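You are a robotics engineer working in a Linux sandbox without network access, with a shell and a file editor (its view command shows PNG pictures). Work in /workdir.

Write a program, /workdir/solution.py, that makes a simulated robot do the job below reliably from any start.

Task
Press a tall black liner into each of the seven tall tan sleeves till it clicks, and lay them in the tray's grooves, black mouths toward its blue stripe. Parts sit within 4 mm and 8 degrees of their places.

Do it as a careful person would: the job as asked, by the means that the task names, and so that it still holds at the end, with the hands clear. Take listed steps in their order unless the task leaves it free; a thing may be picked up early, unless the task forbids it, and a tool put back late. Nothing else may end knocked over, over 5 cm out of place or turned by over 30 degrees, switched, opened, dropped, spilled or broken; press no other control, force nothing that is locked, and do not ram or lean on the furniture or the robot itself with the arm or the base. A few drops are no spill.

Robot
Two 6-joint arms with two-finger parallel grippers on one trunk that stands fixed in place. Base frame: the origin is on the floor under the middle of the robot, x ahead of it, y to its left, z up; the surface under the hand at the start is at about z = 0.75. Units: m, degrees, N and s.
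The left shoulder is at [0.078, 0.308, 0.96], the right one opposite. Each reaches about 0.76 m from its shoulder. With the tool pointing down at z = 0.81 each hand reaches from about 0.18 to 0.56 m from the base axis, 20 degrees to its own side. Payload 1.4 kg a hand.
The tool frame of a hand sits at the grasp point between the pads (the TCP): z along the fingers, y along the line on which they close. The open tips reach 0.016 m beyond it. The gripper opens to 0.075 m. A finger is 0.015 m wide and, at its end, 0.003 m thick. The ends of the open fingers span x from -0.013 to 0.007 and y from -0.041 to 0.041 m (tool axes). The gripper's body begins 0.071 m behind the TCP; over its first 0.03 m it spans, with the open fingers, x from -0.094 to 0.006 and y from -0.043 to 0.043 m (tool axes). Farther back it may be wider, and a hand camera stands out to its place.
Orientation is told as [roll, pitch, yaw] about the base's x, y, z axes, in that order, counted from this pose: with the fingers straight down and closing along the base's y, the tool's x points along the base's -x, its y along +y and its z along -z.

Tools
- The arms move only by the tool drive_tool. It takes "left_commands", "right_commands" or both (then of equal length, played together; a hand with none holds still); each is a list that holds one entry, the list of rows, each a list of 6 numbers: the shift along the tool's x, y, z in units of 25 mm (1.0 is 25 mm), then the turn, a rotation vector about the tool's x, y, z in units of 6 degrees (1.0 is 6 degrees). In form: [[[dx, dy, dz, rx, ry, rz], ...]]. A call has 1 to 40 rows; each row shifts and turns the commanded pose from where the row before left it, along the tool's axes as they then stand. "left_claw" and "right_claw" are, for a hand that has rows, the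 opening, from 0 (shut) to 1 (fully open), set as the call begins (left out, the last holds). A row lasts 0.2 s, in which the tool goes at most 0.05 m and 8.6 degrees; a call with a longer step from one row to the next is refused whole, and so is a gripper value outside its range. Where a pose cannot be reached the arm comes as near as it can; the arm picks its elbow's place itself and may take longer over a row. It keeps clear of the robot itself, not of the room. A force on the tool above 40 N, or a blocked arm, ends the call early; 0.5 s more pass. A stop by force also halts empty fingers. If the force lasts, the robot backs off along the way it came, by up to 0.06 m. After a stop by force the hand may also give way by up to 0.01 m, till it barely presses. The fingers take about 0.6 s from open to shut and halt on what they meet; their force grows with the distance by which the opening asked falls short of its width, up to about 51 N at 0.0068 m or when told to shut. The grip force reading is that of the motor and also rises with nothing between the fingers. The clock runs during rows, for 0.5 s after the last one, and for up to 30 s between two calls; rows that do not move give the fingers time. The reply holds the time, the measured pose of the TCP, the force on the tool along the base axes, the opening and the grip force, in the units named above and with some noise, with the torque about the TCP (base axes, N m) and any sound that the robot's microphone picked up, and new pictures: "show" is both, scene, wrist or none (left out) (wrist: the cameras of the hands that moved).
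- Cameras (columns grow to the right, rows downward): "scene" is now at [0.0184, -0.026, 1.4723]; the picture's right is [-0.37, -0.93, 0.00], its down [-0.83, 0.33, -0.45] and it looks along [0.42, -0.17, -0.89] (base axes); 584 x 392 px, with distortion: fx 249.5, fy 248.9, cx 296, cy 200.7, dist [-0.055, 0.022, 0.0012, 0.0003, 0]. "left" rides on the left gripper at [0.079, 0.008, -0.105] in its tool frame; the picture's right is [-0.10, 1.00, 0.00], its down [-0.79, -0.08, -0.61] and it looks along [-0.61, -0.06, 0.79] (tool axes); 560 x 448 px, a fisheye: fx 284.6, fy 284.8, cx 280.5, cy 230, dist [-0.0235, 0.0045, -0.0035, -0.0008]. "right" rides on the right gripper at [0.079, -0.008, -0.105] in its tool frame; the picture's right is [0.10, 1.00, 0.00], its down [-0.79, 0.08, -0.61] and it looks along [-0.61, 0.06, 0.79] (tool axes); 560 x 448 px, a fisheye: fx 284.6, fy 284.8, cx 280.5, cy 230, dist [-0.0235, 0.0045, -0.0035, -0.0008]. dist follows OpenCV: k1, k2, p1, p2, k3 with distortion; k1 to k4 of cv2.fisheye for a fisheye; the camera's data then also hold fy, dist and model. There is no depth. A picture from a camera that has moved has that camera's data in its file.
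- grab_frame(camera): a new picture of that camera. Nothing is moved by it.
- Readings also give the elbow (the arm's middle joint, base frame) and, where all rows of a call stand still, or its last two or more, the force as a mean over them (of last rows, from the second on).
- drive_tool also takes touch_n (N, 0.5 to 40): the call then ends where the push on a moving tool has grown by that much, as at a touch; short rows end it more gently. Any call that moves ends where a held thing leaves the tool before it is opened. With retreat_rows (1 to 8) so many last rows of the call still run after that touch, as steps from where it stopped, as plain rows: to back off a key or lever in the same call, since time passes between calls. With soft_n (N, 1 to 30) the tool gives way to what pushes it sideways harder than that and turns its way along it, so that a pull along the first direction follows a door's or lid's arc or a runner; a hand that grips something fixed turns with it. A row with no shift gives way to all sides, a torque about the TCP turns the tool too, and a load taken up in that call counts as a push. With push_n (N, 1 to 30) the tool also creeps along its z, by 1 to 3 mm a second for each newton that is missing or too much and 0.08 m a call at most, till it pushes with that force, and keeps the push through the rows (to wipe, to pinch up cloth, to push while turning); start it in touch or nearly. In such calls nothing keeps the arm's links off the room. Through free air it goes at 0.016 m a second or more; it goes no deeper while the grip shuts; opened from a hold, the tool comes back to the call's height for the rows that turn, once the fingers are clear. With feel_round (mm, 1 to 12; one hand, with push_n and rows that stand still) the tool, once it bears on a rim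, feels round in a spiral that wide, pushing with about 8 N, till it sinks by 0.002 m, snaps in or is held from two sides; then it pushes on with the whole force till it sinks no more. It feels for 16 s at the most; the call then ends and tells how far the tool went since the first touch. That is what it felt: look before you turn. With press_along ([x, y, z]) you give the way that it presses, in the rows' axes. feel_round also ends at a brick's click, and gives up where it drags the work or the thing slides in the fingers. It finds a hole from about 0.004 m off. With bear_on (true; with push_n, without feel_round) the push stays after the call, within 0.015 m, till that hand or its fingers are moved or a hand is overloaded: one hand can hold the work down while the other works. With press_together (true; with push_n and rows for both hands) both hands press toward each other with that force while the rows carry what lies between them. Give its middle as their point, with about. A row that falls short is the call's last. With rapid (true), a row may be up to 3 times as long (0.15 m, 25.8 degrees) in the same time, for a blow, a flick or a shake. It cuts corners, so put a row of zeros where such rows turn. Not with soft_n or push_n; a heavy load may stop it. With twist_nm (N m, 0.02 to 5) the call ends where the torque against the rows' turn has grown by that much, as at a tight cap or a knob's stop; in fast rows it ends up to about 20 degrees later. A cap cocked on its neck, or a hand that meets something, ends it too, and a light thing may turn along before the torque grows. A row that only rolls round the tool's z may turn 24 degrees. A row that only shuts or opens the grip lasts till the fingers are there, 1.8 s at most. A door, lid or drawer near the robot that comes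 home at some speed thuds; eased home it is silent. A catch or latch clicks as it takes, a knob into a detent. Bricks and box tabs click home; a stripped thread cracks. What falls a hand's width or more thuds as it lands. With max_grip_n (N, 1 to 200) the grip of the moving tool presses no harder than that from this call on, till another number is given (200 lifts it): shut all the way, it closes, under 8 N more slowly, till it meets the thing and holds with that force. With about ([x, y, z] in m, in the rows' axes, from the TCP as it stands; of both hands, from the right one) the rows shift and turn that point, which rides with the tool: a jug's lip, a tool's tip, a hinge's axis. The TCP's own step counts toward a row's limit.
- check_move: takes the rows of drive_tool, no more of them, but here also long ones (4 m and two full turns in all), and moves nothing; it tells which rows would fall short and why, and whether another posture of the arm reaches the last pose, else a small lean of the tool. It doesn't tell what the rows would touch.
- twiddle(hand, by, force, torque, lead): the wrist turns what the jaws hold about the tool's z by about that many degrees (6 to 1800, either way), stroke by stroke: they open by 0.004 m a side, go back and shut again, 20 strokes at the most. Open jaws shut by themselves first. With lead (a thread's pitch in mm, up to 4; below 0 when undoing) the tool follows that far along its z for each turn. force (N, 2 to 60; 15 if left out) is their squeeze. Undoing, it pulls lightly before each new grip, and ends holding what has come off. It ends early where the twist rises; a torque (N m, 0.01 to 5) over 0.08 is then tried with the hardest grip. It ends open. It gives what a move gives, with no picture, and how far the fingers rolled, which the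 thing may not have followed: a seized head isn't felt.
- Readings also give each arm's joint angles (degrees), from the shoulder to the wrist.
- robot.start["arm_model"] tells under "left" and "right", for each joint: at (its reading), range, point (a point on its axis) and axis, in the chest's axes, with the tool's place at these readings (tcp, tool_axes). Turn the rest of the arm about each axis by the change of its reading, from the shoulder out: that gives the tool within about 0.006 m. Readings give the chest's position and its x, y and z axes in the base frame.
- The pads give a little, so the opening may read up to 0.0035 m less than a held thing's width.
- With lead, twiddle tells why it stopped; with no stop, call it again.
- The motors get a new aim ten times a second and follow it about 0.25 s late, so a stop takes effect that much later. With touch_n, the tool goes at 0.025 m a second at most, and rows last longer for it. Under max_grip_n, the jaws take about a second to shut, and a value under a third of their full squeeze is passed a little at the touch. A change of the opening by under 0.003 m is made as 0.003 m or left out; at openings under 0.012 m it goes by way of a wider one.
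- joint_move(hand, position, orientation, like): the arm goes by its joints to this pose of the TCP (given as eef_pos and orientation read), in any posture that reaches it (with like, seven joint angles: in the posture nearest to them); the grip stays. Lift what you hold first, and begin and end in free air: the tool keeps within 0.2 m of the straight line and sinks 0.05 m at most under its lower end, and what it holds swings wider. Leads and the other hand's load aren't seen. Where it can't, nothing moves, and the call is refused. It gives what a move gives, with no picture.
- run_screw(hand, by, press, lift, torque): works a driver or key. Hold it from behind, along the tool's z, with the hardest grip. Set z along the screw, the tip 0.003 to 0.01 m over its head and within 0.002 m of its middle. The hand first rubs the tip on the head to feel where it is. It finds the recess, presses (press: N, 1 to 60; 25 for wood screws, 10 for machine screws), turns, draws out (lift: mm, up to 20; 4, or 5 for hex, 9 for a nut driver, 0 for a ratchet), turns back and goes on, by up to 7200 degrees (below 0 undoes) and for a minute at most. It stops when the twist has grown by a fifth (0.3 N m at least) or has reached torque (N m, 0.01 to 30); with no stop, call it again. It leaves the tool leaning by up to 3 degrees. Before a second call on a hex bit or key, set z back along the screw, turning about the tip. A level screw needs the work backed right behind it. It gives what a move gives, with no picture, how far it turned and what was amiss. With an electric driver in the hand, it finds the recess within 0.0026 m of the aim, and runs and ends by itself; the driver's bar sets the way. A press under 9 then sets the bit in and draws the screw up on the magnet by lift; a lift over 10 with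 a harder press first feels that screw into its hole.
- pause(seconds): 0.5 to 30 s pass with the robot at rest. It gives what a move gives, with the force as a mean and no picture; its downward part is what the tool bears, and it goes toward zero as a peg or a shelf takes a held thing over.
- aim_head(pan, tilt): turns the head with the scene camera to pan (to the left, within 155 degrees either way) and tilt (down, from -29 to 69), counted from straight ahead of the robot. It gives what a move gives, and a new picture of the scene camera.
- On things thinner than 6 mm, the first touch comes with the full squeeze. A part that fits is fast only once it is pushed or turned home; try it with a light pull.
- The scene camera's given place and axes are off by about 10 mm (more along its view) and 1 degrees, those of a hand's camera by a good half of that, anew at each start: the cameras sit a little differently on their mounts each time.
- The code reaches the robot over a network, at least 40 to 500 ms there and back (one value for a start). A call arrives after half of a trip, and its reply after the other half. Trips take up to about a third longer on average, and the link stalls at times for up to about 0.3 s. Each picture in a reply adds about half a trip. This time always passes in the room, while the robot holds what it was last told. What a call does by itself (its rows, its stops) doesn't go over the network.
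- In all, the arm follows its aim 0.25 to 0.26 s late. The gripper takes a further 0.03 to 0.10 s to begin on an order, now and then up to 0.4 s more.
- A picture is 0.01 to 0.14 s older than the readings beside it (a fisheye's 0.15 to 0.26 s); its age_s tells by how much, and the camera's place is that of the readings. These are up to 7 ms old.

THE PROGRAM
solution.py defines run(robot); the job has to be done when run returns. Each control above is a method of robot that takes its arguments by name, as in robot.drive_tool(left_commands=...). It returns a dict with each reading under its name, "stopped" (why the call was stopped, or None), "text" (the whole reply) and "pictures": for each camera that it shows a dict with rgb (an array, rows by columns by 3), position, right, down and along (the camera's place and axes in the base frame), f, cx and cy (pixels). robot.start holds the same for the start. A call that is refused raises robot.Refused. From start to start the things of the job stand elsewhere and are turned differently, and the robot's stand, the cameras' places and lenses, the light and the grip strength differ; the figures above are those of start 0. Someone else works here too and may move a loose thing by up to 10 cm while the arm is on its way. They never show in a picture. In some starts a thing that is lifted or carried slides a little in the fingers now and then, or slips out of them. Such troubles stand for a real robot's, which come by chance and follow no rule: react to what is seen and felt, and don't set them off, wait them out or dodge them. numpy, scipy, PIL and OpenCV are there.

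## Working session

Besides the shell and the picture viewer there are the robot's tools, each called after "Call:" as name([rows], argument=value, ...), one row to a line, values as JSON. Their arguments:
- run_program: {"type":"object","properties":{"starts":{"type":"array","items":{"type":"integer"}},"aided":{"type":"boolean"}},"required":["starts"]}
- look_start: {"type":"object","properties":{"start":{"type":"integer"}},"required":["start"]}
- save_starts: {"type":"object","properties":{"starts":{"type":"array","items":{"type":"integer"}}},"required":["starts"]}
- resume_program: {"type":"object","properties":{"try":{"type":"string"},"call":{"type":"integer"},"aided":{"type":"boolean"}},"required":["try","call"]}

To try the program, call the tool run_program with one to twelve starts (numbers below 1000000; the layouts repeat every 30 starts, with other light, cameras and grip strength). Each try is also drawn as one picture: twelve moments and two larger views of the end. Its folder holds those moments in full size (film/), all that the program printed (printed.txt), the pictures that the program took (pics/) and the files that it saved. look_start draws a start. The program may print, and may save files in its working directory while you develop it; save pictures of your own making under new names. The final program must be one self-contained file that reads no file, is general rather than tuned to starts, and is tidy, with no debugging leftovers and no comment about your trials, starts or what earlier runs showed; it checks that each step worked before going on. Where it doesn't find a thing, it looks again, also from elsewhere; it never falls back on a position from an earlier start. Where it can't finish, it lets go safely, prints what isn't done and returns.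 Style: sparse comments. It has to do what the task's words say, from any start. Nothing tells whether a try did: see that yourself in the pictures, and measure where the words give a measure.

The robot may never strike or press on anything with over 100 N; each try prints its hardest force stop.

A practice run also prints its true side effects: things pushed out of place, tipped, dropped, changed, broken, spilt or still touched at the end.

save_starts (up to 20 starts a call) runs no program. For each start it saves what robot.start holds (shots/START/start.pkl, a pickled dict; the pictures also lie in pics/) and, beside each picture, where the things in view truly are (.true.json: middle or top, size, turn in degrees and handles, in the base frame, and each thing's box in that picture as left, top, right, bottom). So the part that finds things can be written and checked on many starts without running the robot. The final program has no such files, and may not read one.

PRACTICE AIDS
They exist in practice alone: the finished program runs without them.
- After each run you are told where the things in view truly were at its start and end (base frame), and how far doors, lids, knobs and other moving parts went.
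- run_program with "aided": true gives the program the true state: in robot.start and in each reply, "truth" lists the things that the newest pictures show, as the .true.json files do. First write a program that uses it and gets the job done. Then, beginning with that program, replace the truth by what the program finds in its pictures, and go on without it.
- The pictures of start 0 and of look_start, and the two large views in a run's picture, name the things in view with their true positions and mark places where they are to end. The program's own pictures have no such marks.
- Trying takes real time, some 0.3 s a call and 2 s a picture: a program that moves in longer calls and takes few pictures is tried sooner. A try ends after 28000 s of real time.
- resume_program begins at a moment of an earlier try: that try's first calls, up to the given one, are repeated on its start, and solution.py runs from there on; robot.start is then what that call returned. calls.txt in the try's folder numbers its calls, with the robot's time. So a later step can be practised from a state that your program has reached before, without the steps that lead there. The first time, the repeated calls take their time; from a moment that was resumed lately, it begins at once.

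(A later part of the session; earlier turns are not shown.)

```bash
cd /workdir; cat src/m2_parts.py src/m3_room.py
```

```text
# ---------------------------------------------------------------- the parts

class Shape:
    """A solid of revolution. Stations are (place along the axis toward the mouth, radius) in mm; a seam is where
    the colour changes. Lying on the table, its middle is at the height bed and its axis rises by rake."""

    def __init__(self, name, closed_end, sides, bulges, mouth, waist, seams=(), bed=11.5, rake=0):
        self.name, self.waist, self.bed, self.rake = name, waist / 1000, bed / 1000, rake
        self.sides, self.rings = np.array(sides) / 1000, np.array([closed_end, mouth, *seams]) / 1000
        self.bulges = np.array([closed_end, *bulges, mouth]) / 1000
        self.half, self.radius = mouth[0] / 1000, 0.0115

    def outline(self, centre, axis, eye):
        """The points of the silhouette and the seams as seen from eye, their tangents and outward directions."""
        ahead = (eye - centre) @ axis
        aside = eye - centre - ahead * axis
        away, toward = norm(aside), unit(aside)
        s, r = np.vstack([self.sides, self.sides, np.repeat(self.rings, 16, 0)]).T
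        grazing = np.arccos(np.minimum(self.sides[:, 1] / away, 1))
        angle = np.r_[-grazing, grazing, np.tile(np.arange(16) + 0.5, len(self.rings)) * np.pi / 8]
        ring = (np.arange(len(s)) - 2 * len(self.sides)) // 16
        radial = np.cos(angle)[:, None] * toward + np.sin(angle)[:, None] * np.cross(axis, toward)
        facing = np.cos(angle) * away - r
        end_on = abs(ahead) > 2 * away + self.half
        shown = np.where(ring >= 0, end_on | (np.sign(s * (ahead - s)) * facing < -0.25 * away), away > 1.5 * r)
        tangents = np.where(ring[:, None] >= 0, np.cross(axis, radial), axis)
        points = centre + s[:, None] * axis + r[:, None] * radial
        rays = unit(eye - points)
        normal = unit(np.cross(rays, tangents))
        leaving = (ring < 2)[:, None] * radial + ((ring >= 0) * np.sign(s))[:, None] * axis
        outward = normal * np.sign(dot(normal, leaving))[:, None]
        for along, size in self.bulges if abs(ahead) > self.half else ():
            through = points + rays * ((along - s) / (rays @ axis))[:, None] + 0.0003 * outward
            shown &= (np.abs(s - along) < 0.0035) | (norm(through - centre - along * axis) > size + 0.0001)
        shown = np.where(ring == 2, facing > 0.3 * away + 0.012, shown)
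        return points[shown], tangents[shown], outward[shown]

    def likeness(self, view):
        return view.black if self is LINER else view.tan if self is SLEEVE else view.either

    def resting(self, place, axis, floor):
        """A part that stands or lies at this place."""
        if abs(axis[2]) > 0.7:
            return Part(self, np.r_[place[:2], floor + self.half], UP * np.sign(axis[2]))
        return Part(self, np.r_[place[:2], floor + self.bed], unit(axis * [1, 1, 0]) + self.rake * UP)


BAMBOO = np.array([(-25, 11.5), (-19, 11.1), (-13, 10.9), (-7, 10.85), (-1, 11.1), (12, 11.25), (17, 11), (23, 11.5)])
SLEEVE = Shape('sleeve', (-28.8, 11.2), BAMBOO, [(5.5, 11.8)], (29, 11.9), 11.2)
LINER = Shape('liner', (-27.3, 8.6), [(s, 9.5) for s in range(-23, 20, 6)], [], (27.3, 11.3), 9.5, bed=10.5, rake=0.036)
CASE = Shape('case', (-30.3, 11.2), BAMBOO - [1.5, 0], [(4, 11.8), (27.5, 11.9)], (30.3, 11.3), 11.2, [(27.5, 11.6)])
COLLAR, ENDS = 0.003, np.array([-0.028, 0.028])

FREE = np.array([0.02, 0.02, 0.004, 0.15, 0.15, 0.5])
RESTING = np.array([0.02, 0.02, 0.0004, 0.02, 0.02, 0.5])


class Part:
    """axis points to the mouth; sureness tells how plainly the pictures have shown which end that is."""

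    def __init__(self, shape, centre, axis, in_hand=False, sureness=1):
        self.shape, self.centre, self.axis = shape, np.array(centre, float), unit(axis)
        self.in_hand, self.sureness, self.failures = in_hand, sureness, 0

    def moved(self, T=np.eye(4)):
        return Part(self.shape, turned(T, self.centre) + T[:3, 3], turned(T, self.axis), self.in_hand, self.sureness)

    def take_pose(self, other):
        self.centre, self.axis = other.centre, other.axis

    def at(self, along):
        return self.centre + np.multiply.outer(along, self.axis)

    def stands(self):
        return abs(self.axis[2]) > 0.7

    def hull(self, margin=0, radius=None):
        ring = carried(frame_of(self.axis), ((radius or self.shape.radius) + margin) * heading(np.arange(12) * np.pi / 6))
        return np.vstack([self.at(s * (self.shape.half + margin)) + ring for s in (-1, 1)])

    def distance(self, points):
        d = points - self.centre
        along = d @ self.axis
        return outside(np.abs(along) - self.shape.half, np.sqrt(np.abs(dot(d, d) - along ** 2)) - self.shape.radius)

    def marks(self, view, reach, hidden):
        """The outline's points, which are in view, which have an edge near, its pixel, and the normals."""
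        points, tangents, outward = self.shape.outline(self.centre, self.axis, view.T[:3, 3])
        at, normal = view.across(points, tangents, outward)
        mask = view.unmasked if self.in_hand else view.free
        image, likeness = (view.dark, view.black) if self.shape is LINER else (view.warmth, view.tan)
        seen, found, pixel = view.edges(image, at, normal, reach, 1.5, mask, likeness)
        if self.shape is CASE:
            black = (points - self.centre) @ self.axis > CASE.half - 0.001
            _, found[black], pixel[black] = view.edges(view.dark, at[black], normal[black], reach, 1.5, mask, view.either)
        seen &= ~hidden(view, points)
        return points, seen, found & seen, pixel, normal

    def coverage(self, view):
        """By how many pixels its own colour outweighs others within the silhouette, and the silhouette's size."""
        mask = np.zeros(view.red.shape, np.uint8)
        view.fill(mask, self.hull(radius=self.shape.waist))
        mask = mask * (view.unmasked if self.in_hand else view.free)
        return np.sum(mask * (2 * self.shape.likeness(view) - 1)), mask.sum() + 1

    def fit(self, views, hidden, doubt=FREE, axes=np.eye(3), reaches=(0.005, 0.003, 0.0015)):
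        """Fits the silhouettes. doubt tells how far it may shift along and turn about the given axes.
        Gives the share of the outline that is in view and the share of that which lies on edges."""
        before, x = self.moved(), np.zeros(6)

        def motion(x):
            R = rot(x[..., 3:] @ axes.T)
            return pose(R, before.centre + x[..., :3] @ axes.T - turned(R, before.centre))

        scales = [v.focal[0] / norm(v.T[:3, 3] - self.centre) for v in views]
        for reach in reaches:
            marks = [self.marks(v, max(2, round(reach * s)), hidden) for v, s in zip(views, scales)]
            undo = inverse(motion(x))

            def misfit(x):
                return np.hstack([dot(v.pixels(carried(motion(x) @ undo, points[found])) - pixel[found], normal[found])
                                  / max(1, reach * s / 2)
                                  for v, s, (points, _, found, pixel, normal) in zip(views, scales, marks)])
            for _ in range(2):
                H, g = linearised(misfit, x, 0.7)
                x = x - np.linalg.solve(H + np.diag(doubt ** -2), g + x / doubt ** 2)
            self.take_pose(before.moved(motion(x)))
        return self.agreement(views, hidden)

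    def agreement(self, views, hidden):
        in_view, seen, good = 0, np.zeros(2), np.zeros(2)
        for view in views:
            points, visible, found, pixel, _ = self.marks(view, 3, hidden)
            tolerance = 0.7 + 0.0004 * view.focal[0] / norm(view.T[:3, 3] - self.centre)
            on_end = (np.abs((points - self.centre) @ self.axis) > 0.027).astype(int)
            in_view = max(in_view, visible.mean())
            np.add.at(seen, on_end, visible)
            np.add.at(good, on_end, found & (norm(pixel - view.pixels(points)) < tolerance))
        return in_view, min(good.sum() / max(seen.sum(), 1), (good[1] + 1) / (seen[1] + 1) + 0.25)

    def refit(self, view, hidden, doubt, nudges=(), axes=np.eye(3), least=0.6):
        """Like fit, but where that fails it begins anew from each nudge. Leaves the part alone if none helps."""
        results, (covered, size) = [], self.coverage(view)
        for x in np.vstack([np.zeros(6), *nudges]):
            trial = Part(self.shape, self.centre + axes @ x[:3], rot(axes @ x[3:]) @ self.axis, self.in_hand)
            in_view, share = trial.fit([view], hidden, doubt, axes, (0.004, 0.0025, 0.0012))
            share -= 4 * max(0, (covered - trial.coverage(view)[0]) / size - 0.04)
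            results.append((share * min(1, in_view / 0.35) - 0.05 * x.any(), in_view, share, trial))
            if results[-1][0] > 0.87:
                break
        _, in_view, share, best = max(results, key=lambda result: result[0])
        if in_view > 0.25 and share > least:
            self.take_pose(best)
            return True
        return False

    def end_votes(self, view, hidden, end):
        """Numbers above 0 where this end looks like the mouth, below 0 where it doesn't."""
        shape, face = self.shape, self.at(end * self.shape.half)
        to_eye = unit(view.T[:3, 3] - face)
        sideways, facing = unit(np.cross(self.axis, to_eye)), end * self.axis @ to_eye
        back = np.cross(sideways, self.axis)
        mask = view.unmasked if self.in_hand else view.free

        def shown(image, points):
            lifted = points + 0.002 * to_eye
            clear = (view.values(mask, points) > 0.99).all() and not hidden(view, lifted).any()
            return view.values(image, points) if clear else np.full(len(points), np.nan)

        if shape is LINER:
            for side in (-1, 1):
                ear = self.at(end * 0.0264) + np.outer([0.007, 0.0105, 0.015], side * sideways)
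                inner, middle, outer = shown(view.light, ear)
                if outer > inner + 15:
                    yield (0.45 - np.clip((middle - inner) / (outer - inner), 0, 1)) * 3
        elif shape is CASE and facing > -0.3:
            half_ring = heading(np.arange(-2, 3) * np.pi / 5) @ np.array([back, sideways, UP])
            if facing < 0.3:
                vote = np.minimum(4 * shown(view.black, self.at(end * 0.0288) + 0.011 * half_ring[1:4]).mean() - 1, 1)
            else:
                vote = 1 - 2 * shown(view.tan, np.vstack([self.at(end * s) - 0.0102 * half_ring for s in (0.0273, 0.0303)])).max()
            if np.isfinite(vote):
                yield vote
        elif shape is SLEEVE and facing > 0.35:
            rim = face + 0.0103 * (heading(np.arange(8) * np.pi / 4) @ np.array([sideways, back, UP]))
            bore = shown(view.red, face + np.outer([-0.004, 0, 0.004], back)).min()
            wall = shown(view.red, rim if self.stands() else self.at(end * np.array([0.01, 0.02])) + shape.waist * UP)
            if np.isfinite(bore + wall.sum()):
                yield np.clip(((0.9 if self.stands() else 0.5) - bore / np.median(wall)) * 6, -1, 1)

    def mouthiness(self, views, hidden):
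        """Above 0 if the pictures show the mouth where it is taken to be, below 0 if at the other end."""
        votes = [end * vote for view in views for end in (-1, 1) for vote in self.end_votes(view, hidden, end)]
        return np.sum(votes) / (len(votes) + 0.5)

    def orient(self, views, hidden):
        self.sureness = self.mouthiness(views, hidden)
        if self.sureness < 0:
            self.axis, self.sureness = -self.axis, -self.sureness


def outside(*gaps):
    """Signed distance from a box or a cylinder, given the distances beyond its faces."""
    return np.sqrt(sum(np.maximum(g, 0) ** 2 for g in gaps)) + np.minimum(np.maximum.reduce(gaps), 0)


# ---------------------------------------------------------------- the room

CELL, CORNER = 0.003, np.array([0.12, -0.75])
CELLS = CORNER + CELL * np.moveaxis(np.mgrid[:240, :460], 0, -1)
STAND_FRONT, STAND_BOTTOM, STAND_TOP = 0.166, 0.83, 0.86
DISH_FLOOR, GROOVE_FLOOR, NEST_FLOOR = TABLE + 0.004, TABLE + 0.004, TABLE + 0.008
GROOVES, GROOVE_MIDDLE = 0.044 * np.arange(-3, 4), -0.0007


def level(z):
    return np.dstack([CELLS, np.broadcast_to(z, CELLS.shape[:2])])


def on_map(image, points):
    uv = (points[..., :2] - CORNER)[..., ::-1] / CELL
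    return sample(image, np.clip(uv, 0, np.array(image.shape[::-1]) - 1))


def distances(mask):
    """Signed distance from the edge of a region of the map."""
    inner, outer = (cv2.distanceTransform(m.astype(np.uint8), cv2.DIST_L2, 5) for m in (mask, ~mask))
    return np.minimum(outer - inner, 1000) * CELL


def opened(mask, size):
    return cv2.morphologyEx(mask.astype(np.uint8), cv2.MORPH_OPEN, np.ones((size, size), np.uint8)) > 0


def oblong(half_x, half_y, yaw, rim):
    """A template that is positive within a rectangle and negative on a rim around it."""
    size = int((np.hypot(half_x, half_y) + 1.5 * rim) / CELL)
    xy = CELL * np.moveaxis(np.mgrid[-size:size + 1, -size:size + 1], 0, -1) @ about(UP, yaw)[:2, :2]
    gap = np.max(np.abs(xy) - [half_x, half_y], -1)
    inner, outer = (gap < 0) & (gap > -2 * rim), (gap > CELL / 2) & (gap < rim)
    return (inner / inner.sum() - outer / outer.sum()).astype(np.float32)


def matches(image, half_x, half_y, yaws, rim):
    scores = np.array([cv2.filter2D(image.astype(np.float32), -1, oblong(half_x, half_y, yaw, rim)) for yaw in yaws])
    return scores.max(0), yaws[scores.argmax(0)]


def peaks(score, least):
    found = np.argwhere((score > least) & (score >= cv2.dilate(score, np.ones((7, 7), np.uint8))))
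    return sorted(map(tuple, found), key=lambda cell: -score[cell])[:25]


class Room:
    """What stands on the table. dish is the grey tray that the sleeves come on."""

    def __init__(self):
        self.tray, self.rack, self.nest = self.fixtures = fixtures()
        self.dish = Fixture((0.12, 0.085), 0.016, [])
        self.parts, self.cases = [], 0
        self.mat = np.zeros(CELLS.shape[:2], np.float32)
        self.clutter = [(distances(CELLS[..., 0] > 0.58), 0.28)]

    def boxes(self, skip=()):
        for fixture in self.fixtures:
            if fixture.where is not None and fixture not in skip:
                yield fixture.frame(), np.r_[fixture.half, 0]
        if self.dish.where is not None:
            for k, side in ((0, -1), (0, 1), (1, -1), (1, 1)):
                half = np.r_[self.dish.half, 0]
                middle, half[k] = side * (half[k] - 0.003) * np.eye(3)[k], 0.004
                yield self.dish.frame() @ pose(p=middle), half
            yield shifted(self.dish.frame(), (DISH_FLOOR - self.dish.top) * UP), np.r_[self.dish.half, 0]

    def distance(self, points, skip=(), clutter=True):
        """From the nearest thing, the robot's stand and the table included."""
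        flat = points.reshape(-1, 3)
        plate = np.maximum(flat[:, 2] - STAND_TOP, STAND_BOTTOM - flat[:, 2])
        d = np.minimum(flat[:, 2] - TABLE, outside(flat[:, 0] - STAND_FRONT - 0.002, plate))
        for image, height in self.clutter if clutter else ():
            d = np.minimum(d, outside(on_map(image, flat), flat[:, 2] - TABLE - height))
        low = flat[:, 2] < TABLE + 0.17
        near, least = flat[low], d[low]
        if len(near):
            lo, hi = near.min(0), near.max(0)
            for T, half in self.boxes(skip):
                x, y, z = carried(inverse(T), near).T
                least = np.minimum(least, outside(np.abs(x) - half[0], np.abs(y) - half[1], z))
            for part in self.parts:
                if part not in skip and np.all((part.centre > lo - 0.08) & (part.centre < hi + 0.08)):
                    least = np.minimum(least, part.distance(near))
        d[low] = least
        return d.reshape(points.shape[:-1])

    def hider(self, *skip):
        """A test for the points that things other than these hide from a view."""
        def hidden(view, points):
            steps = np.r_[0.004:0.03:0.005, 0.03:0.125:0.01][:, None, None]
            return self.distance(points + steps * unit(view.T[:3, 3] - points), skip, False).min(0) < 0.0005
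        return hidden

    def within(self, fixture, points, margin=0):
        if fixture.where is None:
            return np.zeros(points.shape[:-1], bool)
        local = turned(inverse(fixture.frame()), points - fixture.frame()[:3, 3])
        return np.all(np.abs(local[..., :2]) < fixture.half + margin, -1)

    def in_nest(self, part):
        return part.stands() and norm(part.centre[:2] - self.nest.where[:2]) < 0.006

    def seated(self, part):
        local = part.moved(inverse(self.tray.frame()))
        return (part.shape is CASE and np.abs(local.centre[0] - GROOVES).min() < 0.003
                and abs(local.centre[1] - GROOVE_MIDDLE) < 0.004 and -local.axis[1] > np.cos(4.5 * DEG))

    def floor(self, points):
        z = np.where(self.within(self.dish, points), DISH_FLOOR, TABLE)
        z = np.where(self.within(self.rack, points), self.rack.top, z)
        z = np.where(self.within(self.nest, points, -0.02), NEST_FLOOR, z)
        return np.where(self.within(self.tray, points), GROOVE_FLOOR, z)

    def space(self, points):
        """How far points lie within the free mat and away from the parts."""
        return np.min([on_map(self.mat, points)] + [part.distance(points) for part in self.parts], 0)

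    def cover(self, view, things):
        """Which pixels show the table around these things."""
        mask = view.free.copy()
        for thing in things:
            if isinstance(thing, Part):
                view.fill(mask, thing.hull(0.0025), 0)
            elif thing.where is not None:
                rim = thing.points[thing.outline] + 0.004 * thing.outward[thing.outline]
                view.fill(mask, carried(thing.frame(), np.vstack([rim, rim - (thing.top - TABLE) * UP])), 0)
        return mask

    def matted(self, views, z, things):
        """For each cell of the map, how many views show it and how many of them show the blue or green mat."""
        seen, mat = 0, 0
        for view in views:
            uv = view.pixels(level(z))
            rgb, clear = sample(view.rgb, uv), sample(self.cover(view, things), uv) > 0.99
            seen = seen + clear
            mat = mat + (clear & (rgb[..., 0] + 6 < 0.8 * np.max(rgb[..., 1:], -1)))
        return seen, mat

    def find_dish(self, views):
        seen, mat = self.matted(views, TABLE + 0.012, self.fixtures)
        solid = np.where(seen > 0, mat < 0.2 * seen, 0.3)
        score, yaw = matches(solid, *self.dish.half, np.arange(0, 180, 2) * DEG, 0.012)
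        best = np.unravel_index(np.argmax(score), score.shape)
        self.dish.where = np.r_[CELLS[best], yaw[best]] if score[best] > 0.55 else None

    def chart(self, views):
        """Maps the free mat and the clutter: what is broad is taken to be tall."""
        seen, mat = self.matted(views, TABLE, [*self.fixtures, self.dish, *self.parts])
        vacated = np.any([part.distance(level(part.centre[2])) < 0.012 for part in self.parts], 0)
        self.mat = distances(~opened((mat > 0) | vacated & (self.floor(level(TABLE)) == TABLE), 2))
        other = (seen >= 2) & (mat == 0) & (CELLS[..., 0] > 0.21)
        tall = opened(other, 13) | opened((mat == 0) & (CELLS[..., 0] > 0.56), 35)
        self.clutter = [(distances(tall), 0.28), (distances(opened(other, 3)), 0.014)]

    def fused(self, views, shape, z):
        total, seen = 0, 0
        for view in views:
            points = level(z)
            uv = view.pixels(points)
            weight = (sample(view.free, uv) > 0.99) * np.maximum(unit(view.T[:3, 3] - points)[..., 2] - 0.3, 0)
            total, seen = total + weight * sample(shape.likeness(view), uv), seen + weight
        return (total / np.maximum(seen, 0.1)) ** 2

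    def guesses(self, views, shape):
        floor = self.floor(level(TABLE))
        lying = floor + shape.bed
        score, yaw = matches(self.fused(views, shape, lying), shape.half, shape.waist, np.arange(0, 180, 10) * DEG, 0.008)
        for cell in peaks(score, 0.3):
            yield Part(shape, np.r_[CELLS[cell], lying[cell]], heading(yaw[cell]))
        column = np.minimum(*(self.fused(views, shape, floor + shape.half + dz) for dz in (-0.018, 0.018)))
        for cell in peaks(matches(column, 0.009, 0.009, np.zeros(1), 0.008)[0], 0.35):
            yield Part(shape, np.r_[CELLS[cell], floor[cell] + shape.half], UP)

    def measure(self, part, views):
        """Fits a part freely, then as if it stood or lay flat if that does as well. Gives the share that fits."""
        hidden, reaches = self.hider(part), (0.003, 0.0015)
        in_view, share = part.fit(views, hidden, FREE if len(views) > 1 else RESTING, reaches=reaches)
        flat = part.shape.resting(part.centre, part.axis, self.floor(part.centre))
        flat_share = flat.fit(views, hidden, RESTING, reaches=reaches)[1]
        if flat_share > share - 0.07:
            part.centre, part.axis, share = flat.centre, flat.axis, flat_share
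        return share if in_view > 0.3 and part.hull()[:, 2].min() > TABLE - 0.004 else 0

    def seek(self, views, shape):
        """Parts of this shape that the views show and that aren't known yet, the best first."""
        fits = []
        for part in self.guesses(views, shape):
            chosen = best_views(views, part)
            if chosen and self.is_new(part):
                in_view, share = part.fit(chosen, self.hider(), FREE if len(chosen) > 2 else RESTING)
                if in_view > 0.5 and share > 0.5:
                    fits.append((share, part, chosen))
        for _, part, chosen in sorted(fits, key=lambda fit: -fit[0]):
            if self.is_new(part):
                yield part, chosen

    def take_stock(self, views, held):
        """Checks the known parts against the views and seeks the others. Tells whether all are accounted for."""
        def count(*shapes):
            return sum(part.shape in shapes for part in self.parts) + (held in shapes)

        self.find_dish(views)
        for part in list(self.parts):
            chosen = best_views(views, part)
            if chosen and part.agreement(chosen, self.hider(part))[0] > 0.5 and self.measure(part, chosen) < 0.65:
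                self.parts.remove(part)
        for shape in (SLEEVE, LINER):
            for part, chosen in self.seek(views, shape):
                if count(shape, CASE) >= WANTED:
                    break
                if shape is SLEEVE and count(CASE) < self.cases:
                    part = self.as_case(part, chosen) or part
                part.orient(chosen, self.hider())
                if self.measure(part, chosen) > 0.7:
                    self.parts.append(part)
        self.chart(views)
        return count(SLEEVE, CASE) == count(LINER, CASE) == WANTED

    def as_case(self, sleeve, views):
        """The case that this tan thing is, if it has a black collar."""
        trials = [Part(CASE, sleeve.at(end * COLLAR / 2), end * sleeve.axis) for end in (-1, 1)]
        collars = [np.mean([vote for view in views for vote in case.end_votes(view, self.hider(), 1)] or [0])
                   for case in trials]
        return trials[np.argmax(collars)] if max(collars) > 0.2 else None

    def is_new(self, part):
        return all(other.distance(part.at(np.array([-0.015, 0, 0.015]))).min() > 0.002 for other in self.parts)


def best_views(views, part, count=5):
    box = part.at(np.linspace(-0.03, 0.03, 5))
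    showing = [v for v in views if v.sees(box).mean() > 0.5 and norm(v.T[:3, 3] - part.centre) < 0.6]
    return sorted(showing, key=lambda v: norm(v.T[:3, 3] - part.centre) / v.sees(box).mean())[:count]
```

```bash
cd /workdir; cat src/m4_arm.py src/m5_look.py
```

```text
# ---------------------------------------------------------------- moving an arm

JAW = 0.075
HOVER = 0.045
BACKLASH = np.array([0.17, 0.32, 0.17, 0.17, 0.35, 0.1]) * DEG


def finger_points():
    """Points on one finger's surface, y counted from its inner face."""
    rows = []
    for z in (16, 12, 8, 4, 0, -5, -10, -17, -24, -31, -40, -50, -62):
        back = np.interp(-z, [-16, 0, 30, 38, 45, 50], [-4, -19, -46, -62, -80, -96])
        thick = np.interp(-z, [-16, 0, 10, 20, 30, 55], [3, 5.7, 7.5, 11, 16, 25])
        rows += [(x, thick, z) for x in np.linspace(back, 7, int(np.ceil((7 - back) / 13)) + 1)] + [(back, 0, z), (7, 0, z)]
    return np.array(rows) / 1000


FINGER = finger_points()
HOUSING = np.vstack([np.c_[grid([-88, -58, -28, 2], [-37, -12, 12, 37], [-72, -84]), np.full(32, 9)],
                     [[-83, y, -97, 15] for y in (-15, 15)], [[-44, 0, z, 34] for z in (-110, -138, -166)],
                     [[x, 0, -115, 12] for x in (5, 25, 45, 65)]]) / 1000


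def rest_rows(count):
    return [[0.0] * 6] * count


class Arm(ArmModel):
    """held is the part between the fingers, in the tool's frame, and width the opening with which it was taken."""

    def __init__(self, robot, side, room, sounds):
        super().__init__(robot.start, side)
        self.robot, self.room, self.sounds, self.reply = robot, room, sounds, robot.start
        self.other, self.held, self.width = None, None, 0
        self.slack, self.lag = np.zeros((2, 6))

    def joints(self):
        q, rest = self.readings(self.reply)
        return backward(forward(q) @ rest)[0]

    def opening(self):
        return self.reply[self.side + '_opening']

    def tool(self):
        q, rest = self.readings(self.reply)
        return self.true_pose(q + self.slack) @ rest

    def links(self, q):
        """Spheres round the arm above the hand."""
        elbow, pitch, wrist, _ = chain(q + self.bent(q, self.errors))
        ends = np.stack([0 * elbow, elbow, pitch, wrist[..., :3, 3]], -2)
        centres = np.array([np.interp(np.r_[0.4:2:0.17, 2, 2.5], range(4), w) for w in np.eye(4)]).T @ ends
        return carried(self.shoulder @ twist(self.errors[:6]), centres), np.full(centres.shape[-2], 0.045)

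    def hand(self, opening):
        """Spheres round the hand, in the tool's frame; the fingertips get the least margin."""
        fingers = np.vstack([on_finger(FINGER, opening, side) for side in (-1, 1)])
        lens = self.mount()[:3, 3] - 0.004 * self.mount()[:3, 2]
        return np.vstack([fingers, HOUSING[:, :3], lens]), np.r_[0.0016 - 0.04 * fingers[:, 2], HOUSING[:, 3], 0.021]

    def bulk(self):
        """A few large spheres round the whole arm as it stands."""
        centres, radii = self.links(self.joints())
        hand = np.array([[0, 0, -5, 45], [-15, 0, -55, 62], [-65, 0, -70, 60], [-44, 0, -125, 42], [-44, 0, -170, 42],
                         [30, 0, -115, 22], [60, 0, -115, 22], [86, 0, -114, 26]]) / 1000
        return np.vstack([centres, carried(self.tool(), hand[:, :3])]), np.r_[radii, hand[:, 3]]

    def pieces(self):
        """Convex sets of points that cover the arm as it stands."""
        ball = unit(grid(*[[-1, 0.01, 1]] * 3))
        housing = grid([-0.097, 0.011], [-0.046, 0.046], [-0.063, -0.095])
        centres, radii = self.bulk()
        far = norm(centres - self.tool()[:3, 3]) > 0.11
        return ([carried(self.tool(), piece) for piece in [*finger_pieces(self.opening()), housing]]
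                + [centre + radius * ball for centre, radius in zip(centres[far], radii[far])])

    def gaps(self, q, opening, skip=(), load=None, other=True):
        """For each posture, how far each sphere of the arm is from touching something."""
        points, radii = self.hand(opening)
        if load:
            points = np.vstack([points, load.at(np.linspace(-1, 1, 5) * (load.shape.half - 0.008))])
            radii = np.r_[radii, np.full(5, 0.012)]
        hand, (links, thick) = carried(self.true_pose(q), points), self.links(q)
        spheres = np.concatenate([hand, links], -2)
        gaps = self.room.distance(spheres, skip)
        as_read = carried(self.shoulder @ forward(q), points)
        pedestal = outside(np.hypot(hand[..., 0] - 0.06, np.abs(hand[..., 1]) - 0.3) - 0.06, hand[..., 2] - 1.01)
        stand = outside(as_read[..., 0] - STAND_FRONT, as_read[..., 2] - STAND_TOP)
        gaps[..., :len(points)] = np.minimum(gaps[..., :len(points)], np.minimum(stand - 0.002, pedestal))
        if other:
            centres, sizes = self.other.bulk()
            coarse = spheres[..., ::3, :]
            gaps[..., ::3] = np.minimum(gaps[..., ::3], np.min(norm(coarse[..., None, :] - centres) - sizes, -1) - 0.01)
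        return gaps - np.r_[radii, thick]

    def strain(self, T):
        """Joint angles for tool poses, and a cost that grows toward the limits of the arm."""
        q, spare = self.joints_for(T)
        room = np.minimum(q - LOWEST, HIGHEST - q) - np.array([2, 2, 2, 2.5, 8, 3]) * DEG
        cost = 0.5 * np.exp(-np.maximum(room, 0) / (6 * DEG)).sum(-1) + np.exp(-np.maximum(spare, 0) / 0.012)
        return q, np.where((room.min(-1) > 0) & (spare > 0.005), cost, np.inf)

    def appraise(self, T, opening, skip=(), rise=HOVER):
        """What it costs to take up these tool poses from above; infinite where that can't be done."""
        q, cost = self.strain(T)
        cost = (cost + self.strain(shifted(T, rise * UP))[1]) / 2
        corners = carried(T, np.array([[-0.096, 0, -0.05], [0.086, 0, -0.114], [-0.044, 0, -0.166]]))
        ok = np.isfinite(cost) & (corners[..., 2].min(-1) > TABLE + 0.005)
        gaps = self.gaps(q[ok], opening, skip, other=False)
        crowding = np.exp(-np.maximum(gaps, 0) / 0.003).sum(-1)
        cost[ok] += np.where(gaps.min(-1, initial=1) > 0, 0.3 * np.log1p(crowding) + 0.3 * crowding.clip(0, 50) ** 0.5, np.inf)
        return np.where(ok, cost, np.inf)

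    def call(self, rows, claw=None, **options):
        if claw is not None:
            options[self.side + '_claw'] = float(np.clip(claw / JAW, 0, 1))
        self.reply = self.other.reply = self.robot.drive_tool(**{self.side + '_commands': [rows]}, **options)
        self.sounds.update(str(self.reply.get('heard', '')).replace(',', ' ').split())
        for arm in (self, self.other):
            if arm.held and arm.opening() < arm.width - 0.006:
                name, arm.held = arm.held.shape.name, None
                raise Trouble(f'the {name} slipped out of the {arm.side} hand')
        if self.reply['stopped']:
            raise Stopped(f'the {self.side} arm was stopped: {self.reply["stopped"]}')

    def run(self, poses, rest=0, show='none', **options):
        """Moves the commanded pose by the steps between these poses."""
        steps = inverse(poses[:-1]) @ poses[1:]
        rows = np.c_[steps[:, :3, 3] / 0.025, rotvec(steps[:, :3, :3]) / (6 * DEG)].tolist() + rest_rows(rest)
        for k in range(0, len(rows), 40):
            self.call(rows[k:k + 40], show=show if k + 40 >= len(rows) else 'none', **options)

    def follow(self, way, pace=1.0, **options):
        """Runs through joint angles, easing in and out and making up for the joints' play."""
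        way = np.vstack([self.joints(), way])
        fine = np.linspace(0, len(way) - 1, 16 * len(way))
        dense = np.stack([np.interp(fine, range(len(way)), w) for w in way.T], 1)
        steps = inverse(forward(dense[:-1])) @ forward(dense[1:])
        effort = np.r_[0, np.cumsum(np.maximum(norm(steps[:, :3, 3]) / 0.04, norm(rotvec(steps[:, :3, :3])) / (7.5 * DEG)))]
        count = int(np.ceil(1.6 * effort[-1] / pace + 1e-6))
        marks = effort[-1] * (1 - np.cos(np.pi * np.arange(1, count + 1) / count)) / 2
        aims = np.stack([np.interp(np.r_[0, marks], effort, d) for d in dense.T], 1)
        lags = [self.lag]
        for step in np.diff(aims, axis=0):
            lags.append(np.clip(lags[-1] + step, -BACKLASH, BACKLASH))
        self.lag = lags[-1]
        self.run(forward(aims + lags), **options)

    def line(self, T, pace=0.5, **options):
        poses = between(self.tool(), T, np.linspace(0, 1, 6)[1:])
        self.follow(self.joints_for(poses)[0] - self.slack, pace, **options)

    def off(self, T):
        return T[:3, 3] - self.tool()[:3, 3]

    def route(self, goal, opening, rng):
        """Joint angles that lead to the goal clear of everything."""
        start = self.joints()

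        def raised(q, rise):
            return np.clip(self.joints_for(shifted(self.true_pose(q), rise * UP))[0], LOWEST + 0.02, HIGHEST - 0.02)

        def judge(way):
            way = np.array([start, *way, goal])
            length = norm(np.diff(way, axis=0) * [0.45, 0.4, 0.3, 0.2, 0.15, 0.08])
            marks, covered = np.linspace(0, length.sum(), int(length.sum() / 0.012) + 3), np.r_[0, np.cumsum(length)]
            gap = self.gaps(np.stack([np.interp(marks, covered, w) for w in way.T], 1), opening, load=self.held).min(-1)
            wanted = np.minimum(0.02, np.minimum(gap[0] + 0.25 * marks, gap[-1] + 0.25 * marks[::-1]))
            if gap.min() < min(0.002, gap[0] - 0.001, gap[-1] - 0.001):
                return np.inf, 1
            lack = np.maximum(wanted - gap - 0.002, 0).max()
            return length.sum() + 60 * lack, lack

        ways = [[]] + [[raised(start, a), raised(goal, b)] for a, b in ((0.03, 0.03), (0.06, 0.06), (0.11, 0.11))]
        best = np.inf, None
        for k in range(60):
            if k < len(ways):
                way = ways[k]
            else:
                middle = (start + goal) / 2 + rng.normal([0, -0.3, 0, 0, 0, 0], 0.25)
                way = [raised(start, rng.uniform(0.01, 0.1)), np.clip(middle, LOWEST + 0.1, HIGHEST - 0.1),
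                       raised(goal, rng.uniform(0.01, 0.1))]
            cost, lack = judge(way)
            if cost < best[0]:
                best = cost, way
            if lack < 0.001 or (k > 15 and best[1] is not None):
                break
        if best[1] is None:
            raise Trouble(f'no clear way for the {self.side} arm')
        return [*best[1], goal]


# ---------------------------------------------------------------- looking around

BENCH = grid(np.arange(0.15, 0.72, 0.06), np.arange(-0.54, 0.37, 0.06), [TABLE])


class Team:
    """Both arms, the room and the ways to keep the picture of it true."""

    def __init__(self, robot):
        self.rng, self.refused = np.random.default_rng(0), robot.Refused
        self.room, self.sounds = Room(), set()
        self.right, self.left = self.arms = [Arm(robot, side, self.room, self.sounds) for side in ('right', 'left')]
        self.right.other, self.left.other = self.left, self.right
        self.calibration = Calibration(self.arms, self.room)

    def move(self, arm, q, claw=None, pace=1.0, look=False):
        arm.slack = np.zeros(6)
        way = arm.route(q, max(arm.opening(), claw or 0), self.rng)
        arm.follow(way, pace, claw=claw, **({'rest': 2, 'show': 'wrist'} if look else {}))

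    def park(self, arm):
        q = np.array([25 * arm.sign, -12, 8, 78, 0, 0]) * DEG
        if norm(arm.joints() - q) > 0.15:
            self.move(arm, q)

    def travel(self, arm, q, **options):
        self.park(arm.other)
        self.move(arm, q, **options)

    def picture(self, arm):
        if arm.side not in arm.reply['pictures']:
            arm.call(rest_rows(2), show='wrist')
        loads = [a.held.moved(a.tool()).hull(0.0015) for a in self.arms if a.held]
        view = View(arm, arm.reply, arm.other.pieces(), loads)
        arm.reply = dict(arm.reply, pictures={})
        return view

    def look(self, arm):
        """Takes a picture and corrects the arm's and the fixtures' places by it."""
        view, calibration = self.picture(arm), self.calibration
        for fixture in calibration.known():
            slots = calibration.slots(fixture)
            calibration.covariance[slots, slots] += fixture.loose * np.array([0.0003, 0.0003, 0.001]) ** 2
        frames = {f: f.frame() for f in calibration.known()}
        riders = [part for part in self.room.parts if self.room.within(self.room.tray, part.centre)]
        lost = [f for f in calibration.locate(view) if not calibration.find(f, view)]
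        calibration.solve([view], keep=True)
        arm.slack = view.slack
        view.changed = lost + [f for f, T in frames.items() if np.abs((f.frame() - T)[:3] * [0.1, 0.1, 0, 1]).max() > 0.004]
        for part in riders:
            part.take_pose(part.moved(self.room.tray.frame() @ inverse(frames[self.room.tray])))
        note('look', arm.side, {self.room.fixtures.index(f): int(m[0].sum()) for f, m in view.marks.items()}, view.slack / DEG, 'lost' * len(lost))
        return view

    def in_sight(self, arm, q, points):
        """How well the camera shows each point from each posture, from 0 to 1."""
        tool = arm.true_pose(q)
        eye = carried(tool, arm.mount()[None, :3, 3])
        x, y, z = np.moveaxis(carried(inverse(tool), points) - arm.mount()[:3, 3], -1, 0)
        far = norm(points - eye)
        rays = eye - points
        inside = (x < 0.1 * z) & (x > -0.55 * z) & (np.abs(y) < 0.68 * far)
        for z in (STAND_BOTTOM, STAND_TOP):
            inside &= points[:, 0] + rays[..., 0] / rays[..., 2] * (z - TABLE) > STAND_FRONT
        return inside * np.clip((rays[..., 2] / far - 0.45) * 4, 0, 1) * np.minimum(0.3 / far, 1)

    def vantage(self, arm, points, weights, curiosity=0):
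        """A posture, clear of everything, from which the camera shows the weighted points."""
        low, high = np.array([[-70, -25, -55, -10, -50, -105], [35, 65, 45, 83, 50, 105]]) * DEG
        q = self.rng.uniform(low, high, (12000, 6)) * [arm.sign, 1, 1, 1, 1, 1]
        tool = arm.true_pose(q)
        q = q[(tool[:, 2, 2] < -0.55) & (tool[:, 2, 3] > TABLE + 0.11) & (tool[:, 2, 3] < TABLE + 0.33)]
        gain = self.in_sight(arm, q, points) @ weights / np.sum(weights)
        gain -= 0.03 * norm((q - arm.joints()) * [1.5, 1, 1, 0.7, 0.7, 0.5])
        if curiosity:
            corners = [carried(f.frame(), grid(*np.outer(f.half, [-1, 1]), [0])) for f in self.calibration.known()]
            held = self.in_sight(arm, q, np.vstack(corners)).clip(0, 0.5).mean(-1) * 2
            q, gain = q[held > 0.5], (gain + 0.3 * held)[held > 0.5]
            doubt = self.calibration.doubt(arm, q)
            gain += curiosity * (np.log(doubt) - 2 * np.log(np.maximum(doubt, 0.012)))
        for some in np.array_split(q[np.argsort(-gain)][:600], 12):
            clear = arm.gaps(some, JAW, load=arm.held, other=False).min(-1, initial=1) > 0.035
            if clear.any():
                return some[clear][0]
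        raise Trouble(f'no place for the {arm.side} arm to look from')

    def calibrate(self):
        """Learns the arms' errors from a round of pictures, and gives these."""
        for fixture in self.room.fixtures:
            fixture.where = None
        self.calibration = calibration = Calibration(self.arms, self.room)
        views, seen = [], np.zeros(len(BENCH))
        for arm in self.arms:
            arm.errors = np.zeros(len(ARM_DOUBT))
            error = inverse(arm.nominal_mount) @ calibration.find_fingers(View(arm, arm.robot.start))
            arm.errors[12:18] = np.r_[error[:3, 3], rotvec(error[:3, :3])]
        for arm in self.arms:
            count = 0
            for _ in range(20):
                lacking = [f for f in self.room.fixtures if f.where is None]
                if count >= 8 and not lacking:
                    break
                weights = 0.35 ** seen
                if lacking:
                    weights = (weights + 0.08) * (np.abs(BENCH[:, 1] + 0.08) < 0.3) * (BENCH[:, 0] < 0.57)
                q = self.vantage(arm, BENCH, weights, 0 if lacking else 0.25)
                self.travel(arm, q, claw=JAW if count < 2 else 0.055, look=True)
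                view = self.picture(arm)
                seen += self.in_sight(arm, q, BENCH)
                if count < 3:
                    calibration.find_fingers(view)
                for fixture in calibration.locate(view, views):
                    calibration.find(fixture, view, views)
                for fixture in lacking:
                    if view.marks or not calibration.known() and fixture.loose:
                        calibration.find(fixture, view, views, (1,) if view.marks else (0.88, 1, 1.12))
                if view.marks:
                    views.append(view)
                    count += 1
            else:
                raise Trouble('the tray, the rack and the nest could not be made out')
        for view in views:
            result = calibration.mark(view, 2, calibration.known())
            calibration.mark(view, 3, [f for f, (_, share) in result.items() if share > 0.7])
        calibration.solve(views, keep=True)
        calibration.pin()
        return views
```

```bash
cd /workdir; cat src/m6_hand.py
```

```text
# ---------------------------------------------------------------- grips and places

SPREADS = 0.012, 0.007
ROLLS = np.array([0, -7, 7, -15, 15, -24, 24, -33, 33]) * DEG
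TURNS = np.arange(0, 360, 10) * DEG
TILT = 16 * DEG
REGRASP = 2.5


def side_grip(slant, flip, along, depth):
    """The tool's pose in a part's frame. slant is 0 from the mouth and 90 from the side; with flip 1 the camera
    is on the mouth's side; the fingertips lie at along and reach depth beyond the axis."""
    z = -np.array([np.sin(slant * DEG), 0, np.cos(slant * DEG)])
    R = np.stack([np.cross(flip * EY, z), flip * EY, z], 1)
    tips = FINGER_END[::2] @ R.T
    return pose(R, [-depth - tips[:, 0].min(), 0, along - tips[:, 2].mean()])


def on_pad(grip, points):
    x, _, z = carried(inverse(grip), points).T
    return (x < 0.007) & (z < 0.016) & (x - z > -0.02)


class Grips:
    """Tool poses in a part's frame, what each costs, and the width between the fingers."""

    def __init__(self, poses, costs, width):
        self.poses, self.costs, self.width = np.array(poses), np.array(costs), width


def grips_for(shape, tight):
    depth = 0.003 if tight else 0.0045 if shape is CASE else 0.0065
    spine, flange = grid([0], [0], np.arange(-0.026, 0.0261, 0.001)), grid([-0.007, 0, 0.007], [0], [0.023, 0.027])
    poses, costs = [], []
    for slant, flip, along in grid([0, 15, 30, 45, 52, 60, 70, 80, 90, 100, 110, 120, 130, 150], [-1, 1], [-0.01, 0.007, 0.016]):
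        grip = side_grip(slant, flip, along, depth)
        contact = on_pad(grip, spine).sum()
        if contact > 4 and not (shape is LINER and on_pad(grip, flange).any() and 30 < slant):
            poses.append(grip)
            costs.append(np.exp(-contact / 8) + 15 * abs(along))
    ends = [pose(np.stack([np.cross(flip * UP, -EX), flip * UP, -EX], 1), [0.016 - depth, 0.0015 * flip, 0]) for flip in (-1, 1)]
    return Grips(poses, costs, 2 * shape.waist), Grips(ends, [1.2, 1.2], 2 * shape.half)


def grip_of(held):
    y = np.cross(held.axis, -UP) if abs(held.axis[1]) > 0.7 else EY - held.axis[1] * held.axis
    y = unit(y) * (1 if np.cross(y, held.axis)[2] < 0 else -1)
    return inverse(pose(np.stack([np.cross(y, held.axis), y, held.axis], 1), held.centre))


def nearest_stance(part, grip, T):
    """The tool pose for this grip whose turn about the part's axis is most like T's."""
    frame = frame_of(part.axis, part.centre)
    M = (inverse(frame) @ T @ inverse(grip))[:2, :2]
    return frame @ pose(about(UP, np.arctan2(M[1, 0] - M[0, 1], M[0, 0] + M[1, 1]))) @ grip


def tipped(T, pivot, angle):
    """Tool poses turned about their own y, through a point."""
    R = rot(angle * T[..., :3, 1])
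    return pose(R, pivot - turned(R, pivot)) @ T


class Place:
    """Where a part can go. With a fixture it is given in that one's frame; depth is that of a hole."""

    def __init__(self, part, fixture=None, depth=0):
        self.local, self.fixture, self.depth = part, fixture, depth

    def part(self):
        return self.local.moved(self.fixture.frame() if self.fixture else np.eye(4))


class Planner(Team):
    def rate(self, arm, parts, grips, spread=SPREADS[0], depth=0, rolls=ROLLS):
        """For each of these parts, which all stand or all lie, and each grip: the best stance and its cost."""
        turns = TURNS if parts[0].stands() else rolls
        frames = np.array([frame_of(part.axis, part.centre) for part in parts])
        T = frames[:, None, None] @ pose(about(UP, turns)) @ grips.poses[:, None]
        opening, skip = min(grips.width + spread, JAW), parts[:1]
        cost = arm.appraise(T, opening, skip) + (not parts[0].stands()) * np.abs(turns)
        steepness = unit(turned(T, arm.mount()[:3, 3]))[..., 2]
        cost += (2 if depth else 0.5) * (1 - steepness)
        if depth:
            ok = np.isfinite(cost) & (np.abs(T[..., 2, 1]) < 0.3)
            entries = self.entries(arm, T[ok], parts[0], depth, opening)
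            cost[ok] += entries.min(0, initial=np.inf) / 2 + 2 * np.exp(-arm.joints_for(T[ok])[1] / 0.03)
            cost[~ok] = np.inf
        best = cost.argmin(-1)[..., None]
        return np.take_along_axis(cost, best, -1)[..., 0], np.take_along_axis(T, best[..., None, None], 2)[:, :, 0]

    def entries(self, arm, T, part, depth, opening):
        """The costs of coming into a hole tilted the one way and the other."""
        tip = part.at(-part.shape.half)
        return np.array([arm.appraise(shifted(tipped(T, tip, angle), (depth - 0.006) * UP), opening, rise=0.035)
                         for angle in (-TILT, TILT)])

    def rate_places(self, arm, places, grips):
        if not places:
            return np.zeros((0, len(grips.poses))), np.zeros((0, len(grips.poses), 4, 4))
        return self.rate(arm, [place.part() for place in places], grips, 0.009, places[0].depth, ROLLS[:3])

    def layovers(self, shape, standing):
        """Free places on the mat, those for lying and those for standing along given axes, with what each costs."""
        room, lying, upright = self.room, [], []
        points = grid(np.arange(0.24, 0.6, 0.012), np.arange(-0.5, 0.4, 0.012), [TABLE + 0.012])
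        space = room.space(points)
        score = np.where(space > 0.026, np.minimum(space, 0.06) - 0.08 * norm(points[:, :2] - room.nest.where[:2]), -np.inf)
        for _ in range(14):
            if np.isinf(score.max()):
                break
            spot = points[np.argmax(score)]
            score[norm(points - spot) < 0.055] = -np.inf
            lying += [shape.resting(spot, axis, TABLE) for axis in heading(TURNS[::2])]
            upright += [shape.resting(spot, axis, TABLE) for axis in standing]
        for parts in (lying, upright):
            space = np.array([room.space(part.at(np.array([-0.02, 0, 0.02]))).min() for part in parts])
            if np.any(space > 0.024):
                yield [part for part, s in zip(parts, space) if s > 0.024], np.exp((0.024 - space[space > 0.024]) / 0.012)

    def detours(self, shape, places):
        """Layovers from which the places can be reached, with the costs of the rest of the way from each."""
        families = [(arm, grips, grips.costs + self.rate_places(arm, places, grips)[0].min(0, initial=np.inf))
                    for arm in self.arms for grips in grips_for(shape, False)]
        for parts, cost in self.layovers(shape, [UP] * (shape is SLEEVE)):
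            onward = np.full(len(parts), 30.0)
            for arm, grips, final in families:
                useful = np.argsort(final)[:min(10, np.isfinite(final).sum())]
                if len(useful):
                    some = Grips(grips.poses[useful], final[useful], grips.width)
                    onward = np.minimum(onward, np.min(self.rate(arm, parts, some, rolls=ROLLS[:1])[0] + some.costs, 1))
            best = np.argsort(onward + cost)[:6 if parts[0].stands() else 50]
            yield [parts[k] for k in best], (onward + cost)[best] + REGRASP

    def ways(self, arm, grips, places, detours):
        """For each grip, the cheapest place or layover that it reaches: cost, place and stance."""
        options = [(places, *self.rate_places(arm, places, grips))]
        for parts, onward in detours:
            cost, T = self.rate(arm, parts, grips, 0.009, rolls=ROLLS[:1])
            options.append(([Place(part) for part in parts], cost + onward[:, None], T))
        where = [place for option in options for place in option[0]]
        cost, T = (np.concatenate([option[k] for option in options]) for k in (1, 2))
        return [(cost[k, g], where[k], T[k, g]) for g, k in enumerate(cost.argmin(0))]

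    def choose(self, parts, places):
        """The part, arm and grip with which one of the places is best reached."""
        detours, plans = list(self.detours(parts[0].shape, places)), []
        for tight, spread in enumerate(SPREADS):
            for arm in self.arms:
                for grips in grips_for(parts[0].shape, tight):
                    rated = [self.rate(arm, [part], grips, spread) for part in parts]
                    cost = np.array([cost[0] + grips.costs + part.failures * self.rng.uniform(0.5, 3, len(grips.costs))
                                     for part, (cost, _) in zip(parts, rated)])
                    useful = np.flatnonzero(np.isfinite(cost.min(0)))
                    if len(useful):
                        ways = self.ways(arm, Grips(grips.poses[useful], 0, grips.width), places, detours)
                        for g, k, (onward, _, _) in zip(useful, cost.argmin(0)[useful], ways):
                            plans.append((cost[k, g] + onward + 3 * tight,
                                          (arm, parts[k], grips.poses[g], rated[k][1][0, g], grips.width, spread)))
            if plans and min(cost for cost, _ in plans) < 15:
                break
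        cost, plan = min(plans, key=lambda plan: plan[0], default=(np.inf, None))
        if np.isinf(cost):
            raise Trouble(f'no {parts[0].shape.name} can be reached')
        return cost, plan
```

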